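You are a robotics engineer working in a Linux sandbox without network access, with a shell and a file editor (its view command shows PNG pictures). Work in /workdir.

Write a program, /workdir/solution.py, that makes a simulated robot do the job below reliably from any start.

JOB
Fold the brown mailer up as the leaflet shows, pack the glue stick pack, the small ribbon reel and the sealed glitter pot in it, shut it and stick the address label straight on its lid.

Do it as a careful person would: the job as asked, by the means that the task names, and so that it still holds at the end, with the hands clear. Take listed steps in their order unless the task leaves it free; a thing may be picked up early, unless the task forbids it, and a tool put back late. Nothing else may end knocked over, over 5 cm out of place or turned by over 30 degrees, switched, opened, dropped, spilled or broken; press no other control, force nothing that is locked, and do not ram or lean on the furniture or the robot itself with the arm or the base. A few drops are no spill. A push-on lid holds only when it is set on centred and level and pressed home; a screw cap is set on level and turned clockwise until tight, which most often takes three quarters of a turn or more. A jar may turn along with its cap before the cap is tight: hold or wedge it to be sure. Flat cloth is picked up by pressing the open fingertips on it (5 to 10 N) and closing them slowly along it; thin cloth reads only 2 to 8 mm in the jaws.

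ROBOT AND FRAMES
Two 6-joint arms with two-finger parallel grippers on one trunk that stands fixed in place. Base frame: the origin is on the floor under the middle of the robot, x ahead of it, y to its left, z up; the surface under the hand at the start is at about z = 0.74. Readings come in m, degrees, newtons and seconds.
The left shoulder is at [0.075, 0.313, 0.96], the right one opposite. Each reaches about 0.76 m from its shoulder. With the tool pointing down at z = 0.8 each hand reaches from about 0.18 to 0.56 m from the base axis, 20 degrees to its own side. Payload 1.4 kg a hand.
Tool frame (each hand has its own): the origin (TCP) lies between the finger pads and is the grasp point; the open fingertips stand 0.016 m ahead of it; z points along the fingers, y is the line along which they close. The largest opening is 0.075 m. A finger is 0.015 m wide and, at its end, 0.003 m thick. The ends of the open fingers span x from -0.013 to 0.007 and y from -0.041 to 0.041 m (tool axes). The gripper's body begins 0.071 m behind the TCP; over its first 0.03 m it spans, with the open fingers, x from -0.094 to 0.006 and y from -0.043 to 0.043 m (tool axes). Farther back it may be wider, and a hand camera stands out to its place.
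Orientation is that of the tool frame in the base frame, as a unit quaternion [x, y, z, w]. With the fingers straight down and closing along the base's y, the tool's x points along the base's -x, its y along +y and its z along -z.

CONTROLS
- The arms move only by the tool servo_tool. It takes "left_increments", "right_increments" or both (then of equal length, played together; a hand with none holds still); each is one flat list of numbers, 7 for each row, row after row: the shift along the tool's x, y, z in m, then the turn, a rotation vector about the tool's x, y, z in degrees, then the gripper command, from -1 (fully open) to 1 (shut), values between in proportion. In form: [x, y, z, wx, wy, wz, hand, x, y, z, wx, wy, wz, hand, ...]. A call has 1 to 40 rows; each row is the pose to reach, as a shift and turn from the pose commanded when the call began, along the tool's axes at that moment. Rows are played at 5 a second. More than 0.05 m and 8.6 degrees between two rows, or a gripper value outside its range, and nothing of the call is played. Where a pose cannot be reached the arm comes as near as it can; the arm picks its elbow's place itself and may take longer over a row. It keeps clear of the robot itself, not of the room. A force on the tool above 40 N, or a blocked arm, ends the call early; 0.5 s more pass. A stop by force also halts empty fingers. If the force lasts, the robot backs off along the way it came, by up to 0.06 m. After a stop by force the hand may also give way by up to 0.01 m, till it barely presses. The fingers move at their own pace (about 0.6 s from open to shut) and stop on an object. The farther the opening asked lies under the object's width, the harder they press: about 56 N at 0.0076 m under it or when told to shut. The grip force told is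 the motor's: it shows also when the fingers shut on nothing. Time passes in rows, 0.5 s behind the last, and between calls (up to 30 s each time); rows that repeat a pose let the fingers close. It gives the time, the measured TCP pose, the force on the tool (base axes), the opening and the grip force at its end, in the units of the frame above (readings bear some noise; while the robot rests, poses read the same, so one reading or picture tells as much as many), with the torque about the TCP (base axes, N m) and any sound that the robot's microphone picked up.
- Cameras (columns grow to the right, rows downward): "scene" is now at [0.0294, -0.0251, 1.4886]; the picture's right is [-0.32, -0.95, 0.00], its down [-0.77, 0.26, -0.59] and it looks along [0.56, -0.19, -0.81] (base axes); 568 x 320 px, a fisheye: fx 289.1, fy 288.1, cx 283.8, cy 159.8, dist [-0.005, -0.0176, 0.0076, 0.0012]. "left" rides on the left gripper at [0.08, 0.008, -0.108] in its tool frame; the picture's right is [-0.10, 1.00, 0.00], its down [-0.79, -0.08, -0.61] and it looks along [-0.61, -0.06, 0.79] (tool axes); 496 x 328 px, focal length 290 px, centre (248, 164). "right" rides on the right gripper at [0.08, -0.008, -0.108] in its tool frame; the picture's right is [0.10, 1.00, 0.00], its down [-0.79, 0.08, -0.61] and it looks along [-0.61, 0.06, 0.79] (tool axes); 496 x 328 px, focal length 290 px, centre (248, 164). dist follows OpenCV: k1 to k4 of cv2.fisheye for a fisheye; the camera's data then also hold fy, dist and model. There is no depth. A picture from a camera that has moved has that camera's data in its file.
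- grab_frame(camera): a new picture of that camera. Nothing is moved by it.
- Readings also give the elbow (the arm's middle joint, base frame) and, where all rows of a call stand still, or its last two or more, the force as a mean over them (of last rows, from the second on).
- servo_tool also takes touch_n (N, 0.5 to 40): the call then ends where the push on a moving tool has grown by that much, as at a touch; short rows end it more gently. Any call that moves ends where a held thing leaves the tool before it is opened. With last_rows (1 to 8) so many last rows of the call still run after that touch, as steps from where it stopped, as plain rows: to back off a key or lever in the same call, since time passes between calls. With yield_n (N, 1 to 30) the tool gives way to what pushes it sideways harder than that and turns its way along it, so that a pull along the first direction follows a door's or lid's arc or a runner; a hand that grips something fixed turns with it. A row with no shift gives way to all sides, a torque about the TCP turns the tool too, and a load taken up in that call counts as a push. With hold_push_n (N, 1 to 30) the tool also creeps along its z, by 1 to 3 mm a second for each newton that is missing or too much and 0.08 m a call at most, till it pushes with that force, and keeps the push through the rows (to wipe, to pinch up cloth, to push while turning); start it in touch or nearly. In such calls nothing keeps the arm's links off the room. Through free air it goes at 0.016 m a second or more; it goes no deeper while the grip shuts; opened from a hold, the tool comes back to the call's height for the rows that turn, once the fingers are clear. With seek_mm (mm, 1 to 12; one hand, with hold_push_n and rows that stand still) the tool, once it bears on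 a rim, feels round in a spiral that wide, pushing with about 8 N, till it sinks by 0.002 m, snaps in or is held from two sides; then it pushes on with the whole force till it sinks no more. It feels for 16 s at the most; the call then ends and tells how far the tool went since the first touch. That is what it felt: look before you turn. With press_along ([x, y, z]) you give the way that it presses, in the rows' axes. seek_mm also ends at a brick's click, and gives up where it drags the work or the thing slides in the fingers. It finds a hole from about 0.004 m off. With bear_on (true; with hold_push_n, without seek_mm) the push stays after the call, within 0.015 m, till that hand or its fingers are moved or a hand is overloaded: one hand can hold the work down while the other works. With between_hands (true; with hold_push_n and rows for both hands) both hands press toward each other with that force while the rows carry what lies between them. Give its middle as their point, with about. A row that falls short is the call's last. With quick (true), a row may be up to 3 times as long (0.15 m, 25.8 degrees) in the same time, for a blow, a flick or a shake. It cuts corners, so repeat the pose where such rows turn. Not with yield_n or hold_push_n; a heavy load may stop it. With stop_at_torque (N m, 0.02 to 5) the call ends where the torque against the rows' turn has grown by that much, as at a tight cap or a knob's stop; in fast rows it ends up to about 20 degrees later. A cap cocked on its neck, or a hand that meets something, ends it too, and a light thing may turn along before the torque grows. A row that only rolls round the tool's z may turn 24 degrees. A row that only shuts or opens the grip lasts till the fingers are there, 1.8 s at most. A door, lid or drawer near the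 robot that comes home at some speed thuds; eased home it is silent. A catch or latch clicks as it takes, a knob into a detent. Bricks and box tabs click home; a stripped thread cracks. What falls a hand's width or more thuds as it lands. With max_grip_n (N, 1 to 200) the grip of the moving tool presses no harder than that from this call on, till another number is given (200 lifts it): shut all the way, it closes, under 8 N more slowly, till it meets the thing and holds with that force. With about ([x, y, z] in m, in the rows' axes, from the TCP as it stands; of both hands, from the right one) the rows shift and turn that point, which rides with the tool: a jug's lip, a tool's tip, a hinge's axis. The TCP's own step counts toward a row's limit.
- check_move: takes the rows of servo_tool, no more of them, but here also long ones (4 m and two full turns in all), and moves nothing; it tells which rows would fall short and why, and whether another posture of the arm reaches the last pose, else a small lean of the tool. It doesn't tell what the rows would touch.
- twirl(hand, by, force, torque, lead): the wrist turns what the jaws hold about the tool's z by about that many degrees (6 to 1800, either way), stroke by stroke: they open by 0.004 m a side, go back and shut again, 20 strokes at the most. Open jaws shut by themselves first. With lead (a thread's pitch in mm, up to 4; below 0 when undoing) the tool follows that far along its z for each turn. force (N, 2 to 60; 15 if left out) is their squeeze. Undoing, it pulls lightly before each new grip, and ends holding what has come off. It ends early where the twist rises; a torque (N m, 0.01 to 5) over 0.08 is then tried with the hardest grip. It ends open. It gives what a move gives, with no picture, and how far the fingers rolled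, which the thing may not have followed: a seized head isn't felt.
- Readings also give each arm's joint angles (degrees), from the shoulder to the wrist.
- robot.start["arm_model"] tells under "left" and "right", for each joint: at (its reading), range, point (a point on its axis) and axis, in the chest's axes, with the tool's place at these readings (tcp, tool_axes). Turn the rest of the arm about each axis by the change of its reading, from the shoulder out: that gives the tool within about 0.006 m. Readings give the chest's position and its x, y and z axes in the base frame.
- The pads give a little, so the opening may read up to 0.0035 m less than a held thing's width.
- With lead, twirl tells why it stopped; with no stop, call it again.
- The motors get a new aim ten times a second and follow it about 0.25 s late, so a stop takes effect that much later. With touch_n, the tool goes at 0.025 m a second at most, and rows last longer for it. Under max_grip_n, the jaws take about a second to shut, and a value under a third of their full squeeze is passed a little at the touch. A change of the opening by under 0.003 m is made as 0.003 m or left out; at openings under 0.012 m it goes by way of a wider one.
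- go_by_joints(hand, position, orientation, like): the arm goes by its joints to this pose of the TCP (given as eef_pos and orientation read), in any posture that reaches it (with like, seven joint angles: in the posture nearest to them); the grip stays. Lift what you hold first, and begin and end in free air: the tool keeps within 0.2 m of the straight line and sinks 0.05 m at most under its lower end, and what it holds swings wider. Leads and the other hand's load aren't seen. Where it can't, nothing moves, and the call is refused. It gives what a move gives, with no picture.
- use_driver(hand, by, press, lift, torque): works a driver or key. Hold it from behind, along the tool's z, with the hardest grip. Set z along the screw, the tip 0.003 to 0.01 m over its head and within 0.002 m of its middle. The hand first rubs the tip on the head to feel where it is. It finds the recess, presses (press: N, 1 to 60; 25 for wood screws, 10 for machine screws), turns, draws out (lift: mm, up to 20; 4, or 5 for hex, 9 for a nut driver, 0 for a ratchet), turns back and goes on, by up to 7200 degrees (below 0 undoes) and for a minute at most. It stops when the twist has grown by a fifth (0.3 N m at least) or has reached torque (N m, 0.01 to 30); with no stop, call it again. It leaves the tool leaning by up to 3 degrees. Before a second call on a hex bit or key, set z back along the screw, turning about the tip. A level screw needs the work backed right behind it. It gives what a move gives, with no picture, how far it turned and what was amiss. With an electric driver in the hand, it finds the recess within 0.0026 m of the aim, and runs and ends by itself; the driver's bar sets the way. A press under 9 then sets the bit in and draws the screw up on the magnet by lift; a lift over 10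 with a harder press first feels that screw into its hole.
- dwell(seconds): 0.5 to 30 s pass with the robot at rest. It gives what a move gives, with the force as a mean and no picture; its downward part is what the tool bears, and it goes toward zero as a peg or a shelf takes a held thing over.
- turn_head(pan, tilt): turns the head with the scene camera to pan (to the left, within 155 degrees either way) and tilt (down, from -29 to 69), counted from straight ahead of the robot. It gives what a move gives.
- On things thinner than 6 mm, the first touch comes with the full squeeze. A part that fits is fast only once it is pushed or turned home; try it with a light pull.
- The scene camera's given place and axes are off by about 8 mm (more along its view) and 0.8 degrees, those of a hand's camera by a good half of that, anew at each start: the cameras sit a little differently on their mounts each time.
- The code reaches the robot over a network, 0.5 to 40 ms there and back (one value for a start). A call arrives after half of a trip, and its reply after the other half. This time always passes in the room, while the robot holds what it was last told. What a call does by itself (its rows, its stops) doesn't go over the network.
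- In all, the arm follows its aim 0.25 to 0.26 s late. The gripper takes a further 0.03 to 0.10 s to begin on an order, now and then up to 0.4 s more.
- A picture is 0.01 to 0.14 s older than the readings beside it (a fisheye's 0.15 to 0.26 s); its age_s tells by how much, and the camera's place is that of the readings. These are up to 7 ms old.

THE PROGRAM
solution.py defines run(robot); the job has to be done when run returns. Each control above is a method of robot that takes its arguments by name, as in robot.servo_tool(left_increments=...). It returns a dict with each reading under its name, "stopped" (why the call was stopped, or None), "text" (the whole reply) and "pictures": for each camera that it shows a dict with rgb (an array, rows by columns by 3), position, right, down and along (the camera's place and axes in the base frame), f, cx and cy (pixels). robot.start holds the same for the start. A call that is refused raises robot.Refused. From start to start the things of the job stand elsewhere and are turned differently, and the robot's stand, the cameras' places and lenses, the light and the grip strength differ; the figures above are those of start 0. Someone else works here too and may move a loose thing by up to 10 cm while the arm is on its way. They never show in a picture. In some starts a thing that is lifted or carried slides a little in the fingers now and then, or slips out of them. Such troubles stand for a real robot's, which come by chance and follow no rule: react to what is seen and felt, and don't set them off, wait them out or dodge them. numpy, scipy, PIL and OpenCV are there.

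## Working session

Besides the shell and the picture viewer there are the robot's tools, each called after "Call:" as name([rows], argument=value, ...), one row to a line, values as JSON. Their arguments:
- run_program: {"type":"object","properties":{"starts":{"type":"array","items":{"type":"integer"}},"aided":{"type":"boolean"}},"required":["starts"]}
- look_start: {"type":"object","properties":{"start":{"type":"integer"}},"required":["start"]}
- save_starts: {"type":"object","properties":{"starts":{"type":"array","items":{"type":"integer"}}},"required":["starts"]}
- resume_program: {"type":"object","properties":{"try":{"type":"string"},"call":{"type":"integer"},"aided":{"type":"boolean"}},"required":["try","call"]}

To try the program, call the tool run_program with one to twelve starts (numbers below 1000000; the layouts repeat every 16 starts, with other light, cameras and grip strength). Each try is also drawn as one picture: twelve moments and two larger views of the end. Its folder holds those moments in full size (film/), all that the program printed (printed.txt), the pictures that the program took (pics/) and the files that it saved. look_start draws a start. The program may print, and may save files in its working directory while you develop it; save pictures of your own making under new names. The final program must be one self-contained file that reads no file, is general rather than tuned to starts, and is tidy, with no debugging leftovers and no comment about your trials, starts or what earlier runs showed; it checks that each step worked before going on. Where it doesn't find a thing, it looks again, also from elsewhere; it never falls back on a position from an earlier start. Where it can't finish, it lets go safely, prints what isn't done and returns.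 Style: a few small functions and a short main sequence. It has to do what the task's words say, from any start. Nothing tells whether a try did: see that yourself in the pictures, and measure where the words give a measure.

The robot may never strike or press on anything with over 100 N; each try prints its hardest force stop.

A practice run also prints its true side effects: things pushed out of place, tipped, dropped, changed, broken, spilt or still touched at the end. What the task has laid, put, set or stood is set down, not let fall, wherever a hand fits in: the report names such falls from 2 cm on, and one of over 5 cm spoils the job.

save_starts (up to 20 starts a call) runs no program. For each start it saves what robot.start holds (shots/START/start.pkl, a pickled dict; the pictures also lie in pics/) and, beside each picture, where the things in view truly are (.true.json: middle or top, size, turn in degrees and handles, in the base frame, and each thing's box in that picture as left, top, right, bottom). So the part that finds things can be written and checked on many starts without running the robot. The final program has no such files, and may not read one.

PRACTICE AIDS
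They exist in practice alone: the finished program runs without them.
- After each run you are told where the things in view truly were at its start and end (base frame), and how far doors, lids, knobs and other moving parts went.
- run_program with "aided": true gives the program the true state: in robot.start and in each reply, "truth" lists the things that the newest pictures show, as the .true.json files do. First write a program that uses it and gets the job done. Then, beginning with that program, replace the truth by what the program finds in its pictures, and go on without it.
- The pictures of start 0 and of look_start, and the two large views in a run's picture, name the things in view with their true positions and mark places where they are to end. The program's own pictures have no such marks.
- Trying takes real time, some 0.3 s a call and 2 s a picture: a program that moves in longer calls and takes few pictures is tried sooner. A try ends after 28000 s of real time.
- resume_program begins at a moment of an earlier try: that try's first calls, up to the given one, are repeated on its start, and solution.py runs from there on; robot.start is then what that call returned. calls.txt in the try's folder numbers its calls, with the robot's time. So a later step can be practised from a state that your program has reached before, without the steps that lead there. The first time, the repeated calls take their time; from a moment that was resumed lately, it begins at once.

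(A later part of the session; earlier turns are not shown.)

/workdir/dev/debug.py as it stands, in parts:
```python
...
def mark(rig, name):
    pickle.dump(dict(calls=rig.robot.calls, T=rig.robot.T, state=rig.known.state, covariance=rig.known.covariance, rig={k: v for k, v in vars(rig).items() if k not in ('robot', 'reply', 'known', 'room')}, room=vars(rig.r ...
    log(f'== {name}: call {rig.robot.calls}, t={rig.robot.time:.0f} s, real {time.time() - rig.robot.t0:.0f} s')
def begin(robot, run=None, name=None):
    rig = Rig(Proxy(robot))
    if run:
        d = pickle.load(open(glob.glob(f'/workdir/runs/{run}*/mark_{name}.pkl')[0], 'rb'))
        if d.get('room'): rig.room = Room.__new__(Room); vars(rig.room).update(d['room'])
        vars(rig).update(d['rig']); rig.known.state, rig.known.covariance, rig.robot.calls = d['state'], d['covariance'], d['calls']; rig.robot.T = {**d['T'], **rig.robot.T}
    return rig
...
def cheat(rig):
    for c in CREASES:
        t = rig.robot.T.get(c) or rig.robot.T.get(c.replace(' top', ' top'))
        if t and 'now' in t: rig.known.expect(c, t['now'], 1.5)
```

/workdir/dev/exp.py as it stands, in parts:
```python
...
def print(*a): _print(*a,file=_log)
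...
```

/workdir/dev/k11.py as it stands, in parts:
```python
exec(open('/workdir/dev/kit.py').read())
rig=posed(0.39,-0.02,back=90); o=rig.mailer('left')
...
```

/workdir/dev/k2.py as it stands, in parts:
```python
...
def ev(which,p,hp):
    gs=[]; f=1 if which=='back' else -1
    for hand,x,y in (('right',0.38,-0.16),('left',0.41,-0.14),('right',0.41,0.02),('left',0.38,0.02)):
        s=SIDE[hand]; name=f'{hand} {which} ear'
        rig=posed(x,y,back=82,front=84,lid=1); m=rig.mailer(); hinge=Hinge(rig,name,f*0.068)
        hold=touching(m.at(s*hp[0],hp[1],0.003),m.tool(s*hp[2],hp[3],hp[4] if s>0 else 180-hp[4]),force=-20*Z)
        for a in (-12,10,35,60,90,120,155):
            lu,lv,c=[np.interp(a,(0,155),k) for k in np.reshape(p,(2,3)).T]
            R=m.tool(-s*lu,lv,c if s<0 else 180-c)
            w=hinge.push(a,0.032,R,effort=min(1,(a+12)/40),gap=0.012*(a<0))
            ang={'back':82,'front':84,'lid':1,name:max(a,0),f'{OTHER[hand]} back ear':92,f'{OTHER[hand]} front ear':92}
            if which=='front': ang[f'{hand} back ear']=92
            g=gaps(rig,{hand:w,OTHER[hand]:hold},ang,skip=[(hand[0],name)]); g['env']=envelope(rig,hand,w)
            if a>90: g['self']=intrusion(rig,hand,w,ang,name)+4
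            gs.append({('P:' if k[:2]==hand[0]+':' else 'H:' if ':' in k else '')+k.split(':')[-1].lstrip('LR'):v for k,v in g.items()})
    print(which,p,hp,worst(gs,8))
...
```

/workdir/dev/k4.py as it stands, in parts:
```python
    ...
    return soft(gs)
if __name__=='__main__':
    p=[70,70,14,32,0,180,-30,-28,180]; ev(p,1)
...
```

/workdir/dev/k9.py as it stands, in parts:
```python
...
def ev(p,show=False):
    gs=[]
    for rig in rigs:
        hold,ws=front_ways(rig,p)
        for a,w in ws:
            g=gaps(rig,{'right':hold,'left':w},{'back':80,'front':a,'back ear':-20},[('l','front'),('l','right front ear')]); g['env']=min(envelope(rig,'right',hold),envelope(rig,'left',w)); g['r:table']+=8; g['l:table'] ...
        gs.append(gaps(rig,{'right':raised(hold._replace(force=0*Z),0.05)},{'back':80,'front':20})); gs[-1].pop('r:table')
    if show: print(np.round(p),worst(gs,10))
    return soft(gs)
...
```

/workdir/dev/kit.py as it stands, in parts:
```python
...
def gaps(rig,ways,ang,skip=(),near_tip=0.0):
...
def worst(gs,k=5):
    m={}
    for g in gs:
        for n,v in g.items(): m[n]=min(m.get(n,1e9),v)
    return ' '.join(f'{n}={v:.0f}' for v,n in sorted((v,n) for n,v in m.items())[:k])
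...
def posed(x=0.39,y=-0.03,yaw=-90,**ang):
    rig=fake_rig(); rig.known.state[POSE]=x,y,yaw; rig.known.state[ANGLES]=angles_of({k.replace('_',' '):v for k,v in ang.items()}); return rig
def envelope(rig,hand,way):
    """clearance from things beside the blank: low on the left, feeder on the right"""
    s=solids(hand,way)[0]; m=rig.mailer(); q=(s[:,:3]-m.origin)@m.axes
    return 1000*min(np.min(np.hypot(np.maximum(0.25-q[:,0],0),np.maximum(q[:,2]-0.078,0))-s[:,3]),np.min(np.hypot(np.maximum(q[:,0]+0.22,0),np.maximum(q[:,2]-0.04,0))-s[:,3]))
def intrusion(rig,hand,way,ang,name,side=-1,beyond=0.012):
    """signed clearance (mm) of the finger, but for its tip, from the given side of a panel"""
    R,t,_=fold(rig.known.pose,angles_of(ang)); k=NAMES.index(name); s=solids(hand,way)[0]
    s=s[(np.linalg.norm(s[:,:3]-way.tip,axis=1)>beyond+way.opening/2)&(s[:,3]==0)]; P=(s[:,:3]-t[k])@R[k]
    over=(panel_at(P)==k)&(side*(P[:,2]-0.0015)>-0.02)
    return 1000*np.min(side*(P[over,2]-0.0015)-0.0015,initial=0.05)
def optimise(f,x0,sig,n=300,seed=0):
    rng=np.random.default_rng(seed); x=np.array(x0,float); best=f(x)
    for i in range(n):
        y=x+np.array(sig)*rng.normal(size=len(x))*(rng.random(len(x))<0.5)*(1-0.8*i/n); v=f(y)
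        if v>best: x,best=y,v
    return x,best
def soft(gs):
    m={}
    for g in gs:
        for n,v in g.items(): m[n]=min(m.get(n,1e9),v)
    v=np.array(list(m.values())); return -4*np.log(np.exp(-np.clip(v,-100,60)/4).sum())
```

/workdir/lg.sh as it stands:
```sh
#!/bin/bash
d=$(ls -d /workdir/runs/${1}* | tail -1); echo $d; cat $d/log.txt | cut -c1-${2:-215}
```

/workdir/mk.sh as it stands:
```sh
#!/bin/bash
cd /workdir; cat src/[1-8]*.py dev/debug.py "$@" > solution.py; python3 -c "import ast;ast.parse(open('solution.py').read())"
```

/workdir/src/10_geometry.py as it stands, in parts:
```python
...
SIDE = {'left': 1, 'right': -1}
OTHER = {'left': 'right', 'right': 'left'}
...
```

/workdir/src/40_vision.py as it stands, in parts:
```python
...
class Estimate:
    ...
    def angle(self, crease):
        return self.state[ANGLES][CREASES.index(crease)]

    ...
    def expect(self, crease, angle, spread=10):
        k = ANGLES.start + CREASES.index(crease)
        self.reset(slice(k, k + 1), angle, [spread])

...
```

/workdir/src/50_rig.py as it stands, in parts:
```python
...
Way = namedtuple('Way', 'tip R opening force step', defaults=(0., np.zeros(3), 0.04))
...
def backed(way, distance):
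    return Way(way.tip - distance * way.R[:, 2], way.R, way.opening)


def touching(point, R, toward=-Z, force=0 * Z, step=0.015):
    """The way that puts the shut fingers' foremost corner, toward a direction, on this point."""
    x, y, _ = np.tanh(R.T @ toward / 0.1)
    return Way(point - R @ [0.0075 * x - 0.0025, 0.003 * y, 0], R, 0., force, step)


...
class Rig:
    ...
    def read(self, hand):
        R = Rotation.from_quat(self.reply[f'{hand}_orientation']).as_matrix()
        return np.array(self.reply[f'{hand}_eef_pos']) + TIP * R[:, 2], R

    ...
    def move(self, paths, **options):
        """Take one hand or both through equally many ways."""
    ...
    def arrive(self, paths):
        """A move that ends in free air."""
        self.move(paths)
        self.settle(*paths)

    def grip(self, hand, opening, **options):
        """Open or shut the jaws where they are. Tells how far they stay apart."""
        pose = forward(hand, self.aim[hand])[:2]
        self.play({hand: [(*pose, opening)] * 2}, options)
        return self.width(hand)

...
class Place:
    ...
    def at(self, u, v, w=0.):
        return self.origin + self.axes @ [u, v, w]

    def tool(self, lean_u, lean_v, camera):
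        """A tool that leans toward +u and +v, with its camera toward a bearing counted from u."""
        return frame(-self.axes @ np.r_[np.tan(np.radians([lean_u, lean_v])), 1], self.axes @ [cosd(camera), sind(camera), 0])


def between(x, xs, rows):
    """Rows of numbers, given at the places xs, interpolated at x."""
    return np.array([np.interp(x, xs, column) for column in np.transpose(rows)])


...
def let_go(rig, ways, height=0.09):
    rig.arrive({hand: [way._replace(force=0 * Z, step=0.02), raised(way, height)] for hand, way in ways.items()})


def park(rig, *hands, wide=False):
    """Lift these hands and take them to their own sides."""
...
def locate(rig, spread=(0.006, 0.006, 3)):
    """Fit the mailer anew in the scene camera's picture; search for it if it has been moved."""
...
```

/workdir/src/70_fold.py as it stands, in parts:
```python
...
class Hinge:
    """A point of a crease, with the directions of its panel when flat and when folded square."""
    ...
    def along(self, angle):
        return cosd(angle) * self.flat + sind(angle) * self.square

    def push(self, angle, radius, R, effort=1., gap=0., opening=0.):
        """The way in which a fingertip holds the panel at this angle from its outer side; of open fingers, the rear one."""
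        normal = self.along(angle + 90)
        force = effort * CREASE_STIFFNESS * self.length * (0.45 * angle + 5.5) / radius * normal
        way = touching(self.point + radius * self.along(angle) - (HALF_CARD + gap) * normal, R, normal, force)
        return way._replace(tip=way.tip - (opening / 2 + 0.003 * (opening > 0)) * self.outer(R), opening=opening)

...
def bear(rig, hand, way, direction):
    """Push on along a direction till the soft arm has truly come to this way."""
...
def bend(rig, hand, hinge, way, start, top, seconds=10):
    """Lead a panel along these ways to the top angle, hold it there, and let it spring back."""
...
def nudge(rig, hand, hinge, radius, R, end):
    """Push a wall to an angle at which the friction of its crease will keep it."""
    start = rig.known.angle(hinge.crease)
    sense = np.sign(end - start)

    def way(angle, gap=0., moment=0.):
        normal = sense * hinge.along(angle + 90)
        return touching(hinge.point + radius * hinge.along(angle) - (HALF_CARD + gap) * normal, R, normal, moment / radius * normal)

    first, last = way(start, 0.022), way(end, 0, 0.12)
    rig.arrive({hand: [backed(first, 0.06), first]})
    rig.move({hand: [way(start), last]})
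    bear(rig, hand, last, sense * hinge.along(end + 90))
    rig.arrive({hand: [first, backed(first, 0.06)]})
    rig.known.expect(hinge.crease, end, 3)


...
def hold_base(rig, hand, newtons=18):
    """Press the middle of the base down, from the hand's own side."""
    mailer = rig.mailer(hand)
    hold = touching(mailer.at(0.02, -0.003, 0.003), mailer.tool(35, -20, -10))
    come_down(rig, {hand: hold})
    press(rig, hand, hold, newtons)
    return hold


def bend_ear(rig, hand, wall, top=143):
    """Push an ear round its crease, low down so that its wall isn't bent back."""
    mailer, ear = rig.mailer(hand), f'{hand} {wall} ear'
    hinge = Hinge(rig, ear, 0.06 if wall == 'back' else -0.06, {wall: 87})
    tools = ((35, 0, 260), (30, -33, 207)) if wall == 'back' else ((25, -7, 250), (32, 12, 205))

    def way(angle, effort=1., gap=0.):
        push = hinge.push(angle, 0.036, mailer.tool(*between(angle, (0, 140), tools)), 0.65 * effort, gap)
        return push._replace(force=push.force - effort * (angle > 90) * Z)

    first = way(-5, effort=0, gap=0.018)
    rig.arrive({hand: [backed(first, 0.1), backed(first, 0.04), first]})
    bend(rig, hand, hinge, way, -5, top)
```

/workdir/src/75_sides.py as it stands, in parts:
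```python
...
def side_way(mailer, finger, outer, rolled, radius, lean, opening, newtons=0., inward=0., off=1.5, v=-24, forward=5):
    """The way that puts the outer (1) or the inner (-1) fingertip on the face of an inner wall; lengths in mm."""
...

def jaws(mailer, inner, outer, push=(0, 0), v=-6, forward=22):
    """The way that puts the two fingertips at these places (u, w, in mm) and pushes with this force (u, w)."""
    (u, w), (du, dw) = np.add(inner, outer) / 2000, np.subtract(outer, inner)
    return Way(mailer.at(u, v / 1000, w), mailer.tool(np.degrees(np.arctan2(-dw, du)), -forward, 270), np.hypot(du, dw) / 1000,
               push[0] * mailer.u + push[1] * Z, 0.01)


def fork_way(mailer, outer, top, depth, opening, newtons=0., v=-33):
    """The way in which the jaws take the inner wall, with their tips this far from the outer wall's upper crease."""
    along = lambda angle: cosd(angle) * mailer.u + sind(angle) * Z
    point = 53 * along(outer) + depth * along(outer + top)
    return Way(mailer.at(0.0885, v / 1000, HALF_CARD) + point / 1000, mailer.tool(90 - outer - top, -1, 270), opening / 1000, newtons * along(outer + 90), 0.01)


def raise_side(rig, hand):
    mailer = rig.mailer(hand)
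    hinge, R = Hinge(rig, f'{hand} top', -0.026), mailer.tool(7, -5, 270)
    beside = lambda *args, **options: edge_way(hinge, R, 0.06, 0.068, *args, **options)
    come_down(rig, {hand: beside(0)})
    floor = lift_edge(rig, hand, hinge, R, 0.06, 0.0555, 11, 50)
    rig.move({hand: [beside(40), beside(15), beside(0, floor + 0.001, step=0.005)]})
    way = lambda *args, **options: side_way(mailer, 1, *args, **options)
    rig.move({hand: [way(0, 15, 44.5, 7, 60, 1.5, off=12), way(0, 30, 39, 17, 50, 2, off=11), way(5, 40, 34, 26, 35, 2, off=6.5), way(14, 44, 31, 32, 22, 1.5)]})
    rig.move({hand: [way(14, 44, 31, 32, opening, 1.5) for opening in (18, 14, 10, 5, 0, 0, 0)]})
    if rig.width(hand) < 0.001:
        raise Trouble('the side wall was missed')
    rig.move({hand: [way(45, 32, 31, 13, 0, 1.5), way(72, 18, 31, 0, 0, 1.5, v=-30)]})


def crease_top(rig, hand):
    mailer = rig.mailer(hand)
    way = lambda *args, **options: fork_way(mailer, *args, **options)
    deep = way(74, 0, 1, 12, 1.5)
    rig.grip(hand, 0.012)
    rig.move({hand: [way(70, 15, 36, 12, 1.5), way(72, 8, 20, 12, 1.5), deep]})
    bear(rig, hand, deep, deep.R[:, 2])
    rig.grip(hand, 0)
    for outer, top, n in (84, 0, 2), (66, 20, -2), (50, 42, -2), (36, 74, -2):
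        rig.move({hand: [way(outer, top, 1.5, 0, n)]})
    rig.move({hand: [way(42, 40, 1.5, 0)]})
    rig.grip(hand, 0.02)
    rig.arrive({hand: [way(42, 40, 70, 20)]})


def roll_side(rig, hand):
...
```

```bash
cd /workdir; ./lg.sh | sed 's/.backE=-25//g'
```

```text
/workdir/runs/059_start9
73 grip r(285 -146 192) F(0 0 -1) w0.0 | (383 -17 741) -90 t0 
74 arrive: l(-17 1 22) e(-0 1 3) F(1 1 1) w0 | (383 -17 741) -90 t0 back=90 front=18  
75 press: l(-20 -4 3) e(-3 -4 -4) F(-1 -2 15) w0 | (383 -17 741) -90 t0 back=90 front=18  
76 arrive: r(41 25 133) e(-5 1 1) F(-1 2 1) w0 | (383 -17 741) -90 t0 back=90 front=18 
77 nudge: r(47 81 131) e(0 3 2) F(-2 2 -0) w0 | (383 -17 741) -90 t0 back=76 front=18  
78 bear: r(47 76 128) e(1 1 -2) F(-0 1 0) w0 | (383 -17 741) -90 t0 back=76 front=18  
79 arrive: r(86 -1 174) e(3 -1 1) F(-2 2 -0) w0 | (383 -17 741) -90 t0 back=76 front=18 
80 arrive: l(-15 -2 94) e(2 -1 -2) F(-2 -0 -1) w0 | (383 -18 741) -90 t0 back=76 front=18 
81 arrive: l(-319 -144 192) e(0 -4 2) F(-1 2 1) w0 r(280 -140 191) e(-1 1 1) F(-0 -1 -2) w0 | (383 -18 741) -90 t0 
82   look scene ok n299 0.91  (391 -19 -90) front=18~1 back=75~1 ~1 RbackE=-49~1 | (383 -18 741) -90 t0 
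== leant: call 82, t=0 s, real 40 s
83 arrive: r(72 20 20) e(-1 -3 -1) F(1 1 0) w0 l(57 -83 34) e(1 2 -0) F(0 0 0) w50 | (383 -18 741) -90 t0 back=76 front=18 
84 press: r(77 19 1) e(3 -4 -8) F(3 -1 23) w0 | (383 -18 741) -90 t0 back=76 front=18 
85 bend_front_wall: l(57 -85 16) e(1 -1 1) F(0 0 2) w50 | (383 -18 741) -90 t0 back=76 front=18 
86 bend: l(54 -12 30) e(-15 -3 -3) F(-4 -8 13) w20 | (385 -17 741) -91 t0 back=76 front=142 LfrontE=-15  RfrontE=-15
87 bear: l(54 -11 29) e(-15 -3 -3) F(-5 -9 13) w20 | (386 -17 741) -91 t0 back=76 front=145 LfrontE=-23  RfrontE=-23
88 wait 10 | (386 -17 741) -91 t0 back=76 front=149 LfrontE=-35  RfrontE=-35
89 arrive: l(36 -87 109) e(1 -1 3) F(4 1 -0) w29 | (386 -17 741) -91 t0 back=76 front=88 LfrontE=-17  RfrontE=-17
90 arrive: r(114 6 121) e(1 2 2) F(-0 3 -1) w0 | (386 -17 741) -91 t0 front=88 LfrontE=-17  RfrontE=-17
91 arrive: l(-321 -140 190) e(-2 -0 -0) F(0 1 0) w29 r(278 -142 189) e(-2 -1 -1) F(2 1 1) w0 | (386 -17 741) -91 t0 LfrontE=-17 RfrontE=-17
92   look scene ok n351 0.89  (394 -18 -91) front=87~1 back=76~1 LfrontE=-16~1 ~1 RfrontE=-17~1 ~1 | (386 -17 741) -91 t0 LfrontE=-17  RfrontE=-17
== front: call 92, t=0 s, real 103 s
```

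```bash
cd /workdir; cat > dev/k12.py <<'E'
exec(open('/workdir/dev/kit.py').read())
P4=((0.38,-0.16),(0.41,-0.14),(0.41,0.02),(0.38,0.02))
def ear_ways(rig,hand,wall,tools,at=0.061,r=0.036,now=-25):
    mailer, ear = rig.mailer(hand), f'{hand} {wall} ear'
    hinge = Hinge(rig, ear, at if wall == 'back' else -at)
    def way(angle, effort=1., gap=0.):
        return hinge.push(angle, r, mailer.tool(*between(angle, (-25, 140), tools)), 0.65 * effort, gap)
    first=way(now,0,0.018); last=way(90,0,0.015)
    return [(now,backed(first,0.1)),(now,backed(first,0.04)),(now,first)]+[(a,way(a)) for a in (0,45,90,120,155)]+[(90,last),(90,backed(last,0.035)),(90,backed(last,0.07))]
def ev(wall,p,show=False):
    gs=[]
    for hand,(x,y) in (('right',P4[0]),('right',P4[2]),('left',P4[1]),('left',P4[3])):
        rig=posed(x,y,back=76,front=88); o=rig.mailer(OTHER[hand])
        hold=touching(o.at(0.02,-0.003,0.003),o.tool(35,-20,-10),force=-18*Z)
        for k,(a,w) in enumerate(ear_ways(rig,hand,wall,(p[:3],p[3:]))):
            A={'back':76,'front':88,'back ear':-25,'front ear':-17,f'{hand} {wall} ear':a}
            if wall=='front': A[f'{hand} back ear']=92
            g=gaps(rig,{hand:w,OTHER[hand]:hold},A,[(hand[0],f'{hand} {wall} ear')] if 2<k<9 else [])
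            g={n.replace(hand[0]+':','w:').replace('L' if hand=='left' else 'R',''):v for n,v in g.items() if not n.startswith(OTHER[hand][0]+':')}
            g['env']=envelope(rig,hand,w); g['intr']=10+intrusion(rig,hand,w,A,f'{hand} {wall} ear',-1,0.02) if 2<k<8 else 50
            gs.append(g)
    if show: print(wall,np.round(p),worst(gs,9))
    return soft(gs)
if __name__=='__main__':
    ev('back',[35,0,260,30,-33,207],1); ev('front',[25,-7,250,32,12,205],1)
E
time python3 dev/k12.py
```

```text
back [ 35   0 260  30 -33 207] env=4 intr=5 hands=5 w:backE=6 w:table=14 w:joint=14 w:frontE=14 w:wing=15 w:front=15
front [ 25  -7 250  32  12 205] w:wing=-6 env=-5 intr=-2 w:frontE=-1 w:stand=8 w:backE=8 w:table=9 w:front=10 w:joint=17
real	0m1.779s
user	0m1.677s
sys	0m0.121s
```

```bash
cd /workdir; cat > dev/k13.py <<'E'
__name__='x'; exec(open('/workdir/dev/k12.py').read())
def detail(wall,p):
    hand='right'; rig=posed(0.39,-0.02,back=76,front=88)
    for k,(a,w) in enumerate(ear_ways(rig,hand,wall,(p[:3],p[3:]),now=-17)):
        A={'back':76,'front':88,'back ear':92,'front ear':-17,f'{hand} {wall} ear':a}
        g=gaps(rig,{hand:w},A); g['env']=envelope(rig,hand,w); g['intr']=intrusion(rig,hand,w,A,f'{hand} {wall} ear',-1,0.02)
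        print(k,a,worst([g],5))
detail('front',[25,-7,250,32,12,205])
x,b=optimise(lambda p:ev('front',p),[25,-7,250,32,8,205],[4,5,10,3,5,8],70); ev('front',x,1); detail('front',x)
E
time python3 dev/k13.py
```

```text
0 -17 r:joint=39 r:stand=45 intr=50 env=70 r:RfrontE=71
1 -17 r:RfrontE=19 env=31 r:joint=36 r:stand=43 intr=50
2 -17 intr=-11 r:RfrontE=-1 r:stand=21 r:table=22 env=26
3 0 intr=-12 r:RfrontE=-1 env=14 r:table=22 r:front=33
4 45 intr=-0 r:RfrontE=-0 env=15 r:table=20 r:front=22
5 90 r:RfrontE=-0 intr=6 r:table=12 r:RbackE=17 env=23
6 120 r:RfrontE=-0 r:RbackE=8 intr=10 r:table=10 r:Rwing=18
7 155 r:RfrontE=-0 intr=4 r:Rwing=6 r:RbackE=8 r:table=9
8 90 env=8 r:table=12 r:RfrontE=15 intr=21 r:RbackE=28
9 90 env=-5 r:RfrontE=32 r:table=42 r:RbackE=43 r:stand=45
10 90 env=18 r:joint=45 r:stand=45 intr=50 r:RfrontE=57
front [ 14. -18. 216.  31.   3. 211.] env=4 w:frontE=4 intr=5 w:front=5 w:wing=9 w:backE=9 w:table=12 w:stand=13 w:joint=15
0 -17 r:joint=26 r:stand=45 intr=50 r:RfrontE=76 env=83
1 -17 r:joint=24 r:RfrontE=28 env=39 r:stand=45 intr=50
2 -17 r:RfrontE=6 intr=9 r:table=23 env=23 r:joint=25
3 0 intr=-5 r:RfrontE=-1 env=14 r:table=23 r:front=26
4 45 r:RfrontE=-0 intr=1 env=4 r:table=20 r:front=34
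5 90 r:RfrontE=-0 intr=6 r:table=16 r:RbackE=19 env=23
6 120 r:RfrontE=-0 intr=8 r:RbackE=9 r:table=13 r:front=21
7 155 r:RfrontE=-0 intr=3 r:front=5 r:Rwing=10 r:RbackE=10
8 90 env=8 r:RfrontE=15 r:table=16 intr=21 r:RbackE=28
9 90 env=5 r:RfrontE=30 r:RbackE=44 r:stand=45 r:front=46
10 90 env=32 r:stand=45 intr=50 r:RfrontE=52 r:joint=55
real	0m35.360s
user	0m35.131s
sys	0m0.079s
```

```bash
cd /workdir; python3 - <<'E'
import re
def get(t,name):
    m=re.search(r'^def '+name+r'\(.*?(?=^def |^class |\Z)',t,re.S|re.M); return m.group(0)
s=open('src/70_fold.py').read()
s=s.replace(get(s,'bend_ear'),'''def bend_ear(rig, hand, wall, top=148):
    """Push an ear round its crease, low down so that its wall isn't bent back."""
    mailer, ear = rig.mailer(hand), f'{hand} {wall} ear'
    hinge, now = Hinge(rig, ear, 0.061 if wall == 'back' else -0.061), rig.known.angle(ear)
    tools = ((35, 0, 260), (30, -33, 207)) if wall == 'back' else ((16, -20, 220), (31, 4, 210))

    def way(angle, effort=1., gap=0.):
        push = hinge.push(angle, 0.036, mailer.tool(*between(angle, (-25, 140), tools)), 0.65 * effort, gap)
        return push._replace(force=push.force - effort * (angle > 90) * Z)

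    first = way(now, effort=0, gap=0.016)
    rig.arrive({hand: [backed(first, 0.1), backed(first, 0.04), first]})
    bend(rig, hand, hinge, way, now, top)


def square_walls(rig):
    """Push the back and front walls upright against their ears, with the base held."""
    mailer = rig.mailer()
    beside = Way(mailer.at(0.19, 0.02, 0.17), mailer.tool(45, 0, 0))
    rig.arrive({'right': [beside]})
    nudge(rig, 'right', Hinge(rig, 'back', 0.108), 0.112, beside.R, 97)
    rig.arrive({'right': [beside]})
    nudge(rig, 'right', Hinge(rig, 'front', 0.06), 0.044, mailer.tool(25, -15, 200), 96)
    for wall in 'front', 'back':
        rig.known.expect(wall, 89, 2)
''')
s=s.replace("    bear(rig, hand, last, sense * hinge.along(end + 90))\n","")
open('src/70_fold.py','w').write(s)
E
cat > dev/k14.py <<'E'
exec(open('/workdir/dev/kit.py').read())
P4=((0.38,-0.16),(0.41,-0.14),(0.41,0.02),(0.38,0.02))
def nud(rig,h,r,R,a,gap):
    n=h.along(a+90); return touching(h.point+r*h.along(a)-(0.0015+gap)*n,R,n)
A={'back':74,'front':84,'back ear':92,'front ear':92,'right outer':40,'right top':35,'right inner':11}
for x,y in P4:
    rig=posed(x,y); m=rig.mailer(); o=rig.mailer('left'); hold=touching(o.at(0.02,-0.003,0.003),o.tool(35,-20,-10),force=-20*Z)
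    w=nud(rig,Hinge(rig,'back',0.108),0.112,m.tool(45,0,0),74,0.022); e=nud(rig,Hinge(rig,'back',0.108),0.112,m.tool(45,0,0),97,0)
    print('back',worst([gaps(rig,{'left':hold,'right':k},A) for k in (w,backed(w,0.06),Way(m.at(0.19,0.02,0.17),w.R))]),'|',worst([gaps(rig,{'left':hold,'right':e},{**A,'back':92,'lid':7})]))
    w=nud(rig,Hinge(rig,'front',0.06),0.044,m.tool(25,-15,200),84,0.022); e=nud(rig,Hinge(rig,'front',0.06),0.044,w.R,96,0)
    print('front',worst([gaps(rig,{'left':hold,'right':k},{**A,'back':90}) for k in (w,backed(w,0.06),e)],6))
rig=posed(0.39,-0.02); m=rig.mailer(); o=rig.mailer('left'); hold=touching(o.at(0.02,-0.003,0.003),o.tool(35,-20,-10),force=-20*Z)
for v,fw in (-6,22),(-12,30),(-15,30):
  print(v,fw)
  for a,b in ((148, 78), (166, 70)),((108, 80), (135, 66)),((84, 68), (132, 32)),((68, 70), (107, 36)),((54, 68), (91, 38)),((49, 52), (91, 30)),((63, 26), (91, 23)),((80, 20), (90, 20)):
    w=jaws(m,a,b,v=v,forward=fw); g=gaps(rig,{'left':hold,'right':w},{'back':90,'front':90,'back ear':90,'front ear':90},[('r','right back ear'),('r','right front ear')]); print('  ',a,b,worst([g],6))
E
python3 dev/k14.py
```

```text
back r:joint=-4 l:front=8 r:Rwing=8 l:LfrontE=20 l:table=24 | r:Rwing=-1 l:front=8 l:flap=12 r:joint=14 l:lid=18
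front r:front=-1 r:Rinner=-1 r:RfrontE=-0 l:front=8 l:LfrontE=20 r:joint=22
back r:joint=2 l:front=8 r:Rwing=8 l:LfrontE=20 l:table=24 | r:Rwing=-1 l:front=8 l:flap=9 l:lid=18 r:joint=19
front r:front=-1 r:Rinner=-1 r:RfrontE=-0 l:front=8 l:LfrontE=20 l:table=24
back l:front=8 r:Rwing=8 l:LfrontE=20 l:table=24 l:LbackE=26 | l:flap=-4 r:Rwing=-1 l:front=8 l:lid=18 l:LfrontE=20
front r:front=-1 r:Rinner=-1 r:RfrontE=-0 l:front=8 r:joint=16 l:flap=19
back l:front=8 r:Rwing=8 l:LfrontE=20 l:table=24 l:LbackE=26 | l:flap=-2 r:Rwing=-1 l:front=8 l:lid=18 l:LfrontE=20
front r:front=-1 r:Rinner=-1 r:RfrontE=-0 l:front=8 r:joint=12 l:LfrontE=20
-6 22
   (148, 78) (166, 70) l:front=3 l:LfrontE=22 l:flap=24 l:table=24 l:LbackE=30 l:lid=33
   (108, 80) (135, 66) l:front=3 r:Rwing=21 l:LfrontE=22 l:flap=24 l:table=24 l:LbackE=30
   (84, 68) (132, 32) l:front=3 r:Rwing=9 l:LfrontE=22 l:flap=24 l:table=24 l:LbackE=30
   (68, 70) (107, 36) l:front=3 r:Rwing=4 l:LfrontE=22 l:flap=24 l:table=24 r:lid=28
   (54, 68) (91, 38) r:Rwing=2 l:front=3 r:lid=17 l:LfrontE=22 r:flap=23 l:flap=24
   (49, 52) (91, 30) l:front=3 r:Rwing=4 r:lid=6 r:flap=14 l:LfrontE=22 l:flap=24
   (63, 26) (91, 23) r:lid=2 r:flap=2 l:front=3 r:Rwing=3 l:LfrontE=22 l:flap=24
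   (80, 20) (90, 20) r:flap=1 r:lid=2 r:Rwing=2 l:front=3 l:LfrontE=22 r:front=23
-12 30
   (148, 78) (166, 70) l:front=3 l:LfrontE=22 l:flap=24 l:table=24 l:LbackE=30 l:lid=33
   (108, 80) (135, 66) l:front=3 l:LfrontE=22 l:flap=24 l:table=24 l:LbackE=30 l:lid=33
   (84, 68) (132, 32) l:front=3 l:LfrontE=22 l:flap=24 l:table=24 r:Rwing=26 l:LbackE=30
   (68, 70) (107, 36) l:front=3 r:Rwing=21 l:LfrontE=22 l:flap=24 l:table=24 l:LbackE=30
   (54, 68) (91, 38) l:front=3 r:Rwing=19 l:LfrontE=22 l:flap=24 l:table=24 l:LbackE=30
   (49, 52) (91, 30) l:front=3 l:LfrontE=22 r:Rwing=23 r:lid=24 l:flap=24 l:table=24
   (63, 26) (91, 23) l:front=3 r:front=14 l:LfrontE=22 l:flap=24 hands=24 l:table=24
   (80, 20) (90, 20) l:front=3 r:front=11 hands=18 l:LfrontE=22 l:flap=24 l:table=24
-15 30
   (148, 78) (166, 70) l:front=3 l:LfrontE=22 l:flap=24 l:table=24 l:LbackE=30 l:lid=33
   (108, 80) (135, 66) l:front=3 l:LfrontE=22 l:flap=24 l:table=24 l:LbackE=30 l:lid=33
   (84, 68) (132, 32) l:front=3 l:LfrontE=22 l:flap=24 l:table=24 r:Rwing=29 l:LbackE=30
   (68, 70) (107, 36) l:front=3 l:LfrontE=22 r:Rwing=23 l:flap=24 l:table=24 l:LbackE=30
   (54, 68) (91, 38) l:front=3 l:LfrontE=22 r:Rwing=22 l:flap=24 l:table=24 r:front=28
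   (49, 52) (91, 30) l:front=3 l:LfrontE=22 r:front=24 l:flap=24 l:table=24 r:Rwing=26
   (63, 26) (91, 23) l:front=3 r:front=11 l:LfrontE=22 l:flap=24 hands=24 l:table=24
   (80, 20) (90, 20) l:front=3 r:front=8 hands=18 l:LfrontE=22 l:flap=24 l:table=24
```

```bash
cd /workdir; cat > dev/k15.py <<'E'
exec(open('/workdir/dev/kit.py').read())
P4=((0.38,-0.16),(0.41,-0.14),(0.41,0.02),(0.38,0.02))
def nud(rig,h,r,R,a,gap):
    n=h.along(a+90); return touching(h.point+r*h.along(a)-(0.0015+gap)*n,R,n)
A={'back':90,'front':86,'back ear':92,'front ear':92,'right outer':42,'right top':35,'right inner':11}
def ev(p,show=0):
    gs=[]
    for x,y in P4[0],P4[3]:
        rig=posed(x,y); m=rig.mailer(); o=rig.mailer('left'); hold=touching(o.at(0.02,0.005,0.003),o.tool(35,-20,-10),force=-20*Z)
        w=nud(rig,Hinge(rig,'front',p[0]/1000),0.044,m.tool(*p[1:]),84,0.018); e=nud(rig,Hinge(rig,'front',p[0]/1000),0.044,w.R,92,0)
        for k in (w,backed(w,0.06),e):
            g=gaps(rig,{'left':hold,'right':k},A,[('r','front'),('r','right front ear')]); g={n:v for n,v in g.items() if not n.startswith('l:')}; gs.append(g)
        gs[-1]['intr']=15+intrusion(rig,'right',e,{**A,'front':92},'front',-1,0.006)
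    if show: print(np.round(p),worst(gs,8))
    return soft(gs)-max(0,p[0]-72)
for x0 in [65,30,-25,20],[65,25,-28,190]:
    x,b=optimise(ev,x0,[6,5,5,10],80); ev(x,1)
for tl in (45,0,0),(40,0,0),(35,-5,0),(38,-8,0),(35,-10,10):
  gs=[]
  for x,y in P4:
    rig=posed(x,y); m=rig.mailer()
    w=nud(rig,Hinge(rig,'back',0.108),0.112,m.tool(*tl),74,0.022)
    gs+=[gaps(rig,{'right':k},{**A,'back':74}) for k in (w,backed(w,0.05))]
  print(tl,worst(gs))
E
time python3 dev/k15.py
```

```text
[ 70.  30. -14.   4.] intr=15 r:joint=20 hands=26 r:Rinner=31 r:Router=42 r:stand=45 r:Rtop=51 r:RbackE=58
[ 72.  22. -34. 197.] r:joint=4 r:Rinner=6 intr=16 r:stand=25 r:Rtop=27 r:Router=29 r:table=50 r:RbackE=59
(45, 0, 0) r:joint=5 r:Rwing=8 r:lid=31 r:flap=34 r:stand=45
(40, 0, 0) r:Rwing=8 r:joint=8 r:lid=26 r:flap=27 r:stand=45
(35, -5, 0) r:Rwing=5 r:joint=16 r:flap=20 r:lid=21 r:stand=45
(38, -8, 0) r:Rwing=3 r:joint=13 r:lid=23 r:flap=24 r:stand=45
(35, -10, 10) r:Rwing=-0 r:joint=3 r:flap=20 r:lid=21 r:stand=45
real	0m10.661s
user	0m10.685s
sys	0m0.080s
```

```bash
cd /workdir; python3 - <<'E'
import re
def get(t,name):
    m=re.search(r'^def '+name+r'\(.*?(?=^def |^class |\Z)',t,re.S|re.M); return m.group(0)
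s=open('src/70_fold.py').read()
s=s.replace("Way(mailer.at(0.19, 0.02, 0.17), mailer.tool(45, 0, 0))","Way(mailer.at(0.17, 0.02, 0.16), mailer.tool(40, 0, 0))").replace("Hinge(rig, 'front', 0.06), 0.044, mailer.tool(25, -15, 200), 96","Hinge(rig, 'front', 0.068), 0.044, mailer.tool(30, -14, 0), 96").replace("way(start, 0.022)","way(start, 0.024)")
s=s.replace("mailer.at(0.02, -0.003, 0.003), mailer.tool(35, -20, -10)","mailer.at(0.02, 0.005, 0.003), mailer.tool(35, -20, -10)")
open('src/70_fold.py','w').write(s)
s=open('src/75_sides.py').read()
s=s.replace("v=-6, forward=22","v=-11, forward=29").replace("way(72, 18, 31, 0, 0, 1.5, v=-30)","way(78, 12, 31, 0, 0, 1.5, v=-30)")
s=s.replace(get(s,'crease_top'),'''def crease_top(rig, hand):
    mailer = rig.mailer(hand)
    way = lambda *args, **options: fork_way(mailer, *args, **options)
    rig.move({hand: [side_way(mailer, 1, 42, 8, 31, 40, 0, v=-32)]})
    rig.grip(hand, 0.03)
    rig.move({hand: [way(42, 4, 20, 30), way(42, 2, 1, 30)]})
    rig.grip(hand, 0)
    for outer, top, n in (42, 20, -1.5), (40, 45, -2.5), (36, 78, -2.5):
        rig.move({hand: [way(outer, top, 1.5, 0, n)]})
    rig.move({hand: [way(40, 42, 1.5, 0)]})
    rig.grip(hand, 0.025)
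    rig.arrive({hand: [way(40, 42, 70, 25)]})


''')
open('src/75_sides.py','w').write(s)
E
cat > dev/r19.py <<'E'
def test(robot):
    rig = begin(robot, '059', 'front')
    for hand in 'left', 'right':
        hold = hold_base(rig, OTHER[hand], 20)
        bend_ear(rig, hand, 'back'); bend_ear(rig, hand, 'front')
        if hand == 'left':
            let_go(rig, {'right': hold}); park(rig, *SIDE); locate(rig); cheat(rig)
    mark(rig, 'ears')
    raise_side(rig, hand)
    mark(rig, 'gripped')
    crease_top(rig, hand)
    mark(rig, 'creased')
    cheat(rig)
    square_walls(rig)
    mark(rig, 'square')
    roll_side(rig, hand)
    mark(rig, 'side')
E
./mk.sh dev/r19.py
```

```text
(no output)
```

Call:
resume_program(try="059_start9", call=92, aided=true)

```text
start 9: the program ran to its end; ended at 388 s after 64 calls; force stops 0; side effects: order box is still touched; order box right front ear is still touched; order box right side is still touched; order box right roll is still touched; order box right inner is still touched; picture: runs/060_start9/film.png
truly, at the start (base frame, m): brown mailer middle [0.428, 0.02, 0.741], turned -122.0 degrees; glue stick pack middle [0.567, 0.437, 0.757], turned -169.0 degrees; brown mailer inside top [0.431, 0.018, 0.743], turned -122.0 degrees; small ribbon reel middle [0.495, 0.286, 0.764], turned 36.0 degrees; sealed glitter pot middle [0.448, 0.405, 0.765], turned 146.0 degrees; address label middle [0.488, -0.289, 0.815], turned -122.0 degrees; label feeder middle [0.527, -0.314, 0.777], turned -122.0 degrees; brown mailer right inner wall middle [0.336, -0.128, 0.741], turned to -0.0 degrees (shut 90.0, open 0.0); brown mailer right wall top middle [0.351, -0.103, 0.741], turned to -0.0 degrees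 (shut 90.0, open 0.0); order parts board middle [0.49, 0.346, 0.746], turned -90.0 degrees; brown mailer right back ear middle [0.436, -0.112, 0.741], turned to 0.0 degrees (shut 90.0, open 0.0); brown mailer right outer wall middle [0.367, -0.078, 0.741], turned to -0.0 degrees (shut 90.0, open 0.0); brown mailer right lid wing middle [0.509, -0.144, 0.741], turned to 0.0 degrees (shut 90.0, open 0.0); brown mailer right front ear middle [0.306, -0.031, 0.741], turned to -0.0 degrees (shut 90.0, open 0.0)
truly, at the end (base frame, m): brown mailer middle [0.394, -0.012, 0.742], turned -91.0 degrees; glue stick pack middle [0.567, 0.437, 0.757], turned -169.0 degrees; brown mailer inside top [0.398, -0.012, 0.743], turned -91.0 degrees; sealed glitter pot middle [0.448, 0.405, 0.765], turned 146.0 degrees; address label middle [0.474, -0.299, 0.815], turned -114.0 degrees; brown mailer right front ear middle [0.363, -0.098, 0.768], turned to 85.9 degrees (shut 90.0, open 0.0); brown mailer right outer wall middle [0.393, -0.112, 0.766], turned to 63.8 degrees (shut 90.0, open 0.0); brown mailer right wall top middle [0.393, -0.123, 0.793], turned to 22.3 degrees (shut 90.0, open 0.0); brown mailer right inner wall middle [0.393, -0.117, 0.821], turned to 18.8 degrees (shut 90.0, open 0.0); brown mailer back wall middle [0.446, -0.012, 0.768], turned to 90.3 degrees (shut 90.0, open 0.0); brown mailer front wall middle [0.341, -0.011, 0.768], turned to 86.9 degrees (shut 90.0, open 0.0); brown mailer right back ear middle [0.422, -0.097, 0.767], turned to 89.2 degrees (shut 90.0, open 0.0); brown mailer left back ear middle [0.425, 0.074, 0.766], turned to 88.3 degrees (shut 90.0, open 0.0); brown mailer left front ear middle [0.365, 0.076, 0.768], turned to 83.6 degrees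 (shut 90.0, open 0.0); brown mailer left outer wall middle [0.396, 0.103, 0.742], turned to 0.5 degrees (shut 90.0, open 0.0); brown mailer lid middle [0.444, -0.012, 0.845], turned to 1.3 degrees (shut 90.0, open 0.0)
truly, parts that move: brown mailer right inner wall turns from 90 (shut) to 0 (open) degrees: -0 at the start, -0 to 42.6 on the way, 18.8 at the end; brown mailer right wall top turns from 90 (shut) to 0 (open) degrees: -0 at the start, -1.3 to 49.7 on the way, 22.3 at the end; brown mailer right back ear turns from 90 (shut) to 0 (open) degrees: 0 at the start, -25.2 to 150.2 on the way, 89.2 at the end; brown mailer right outer wall turns from 90 (shut) to 0 (open) degrees: -0 at the start, -0.1 to 74.7 on the way, 63.8 at the end; brown mailer right lid wing turns from 90 (shut) to 0 (open) degrees: 0 at the start, -1.4 to 8.1 on the way, 1.4 at the end; brown mailer right front ear turns from 90 (shut) to 0 (open) degrees: -0 at the start, -35.4 to 162.8 on the way, 85.9 at the end; brown mailer left inner wall turns from 90 (shut) to 0 (open) degrees: -0 at the start, -0 to -0 on the way, -0 at the end; brown mailer left front ear turns from 90 (shut) to 0 (open) degrees: 0 at the start, -35.4 to 157.7 on the way, 83.6 at the end
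```

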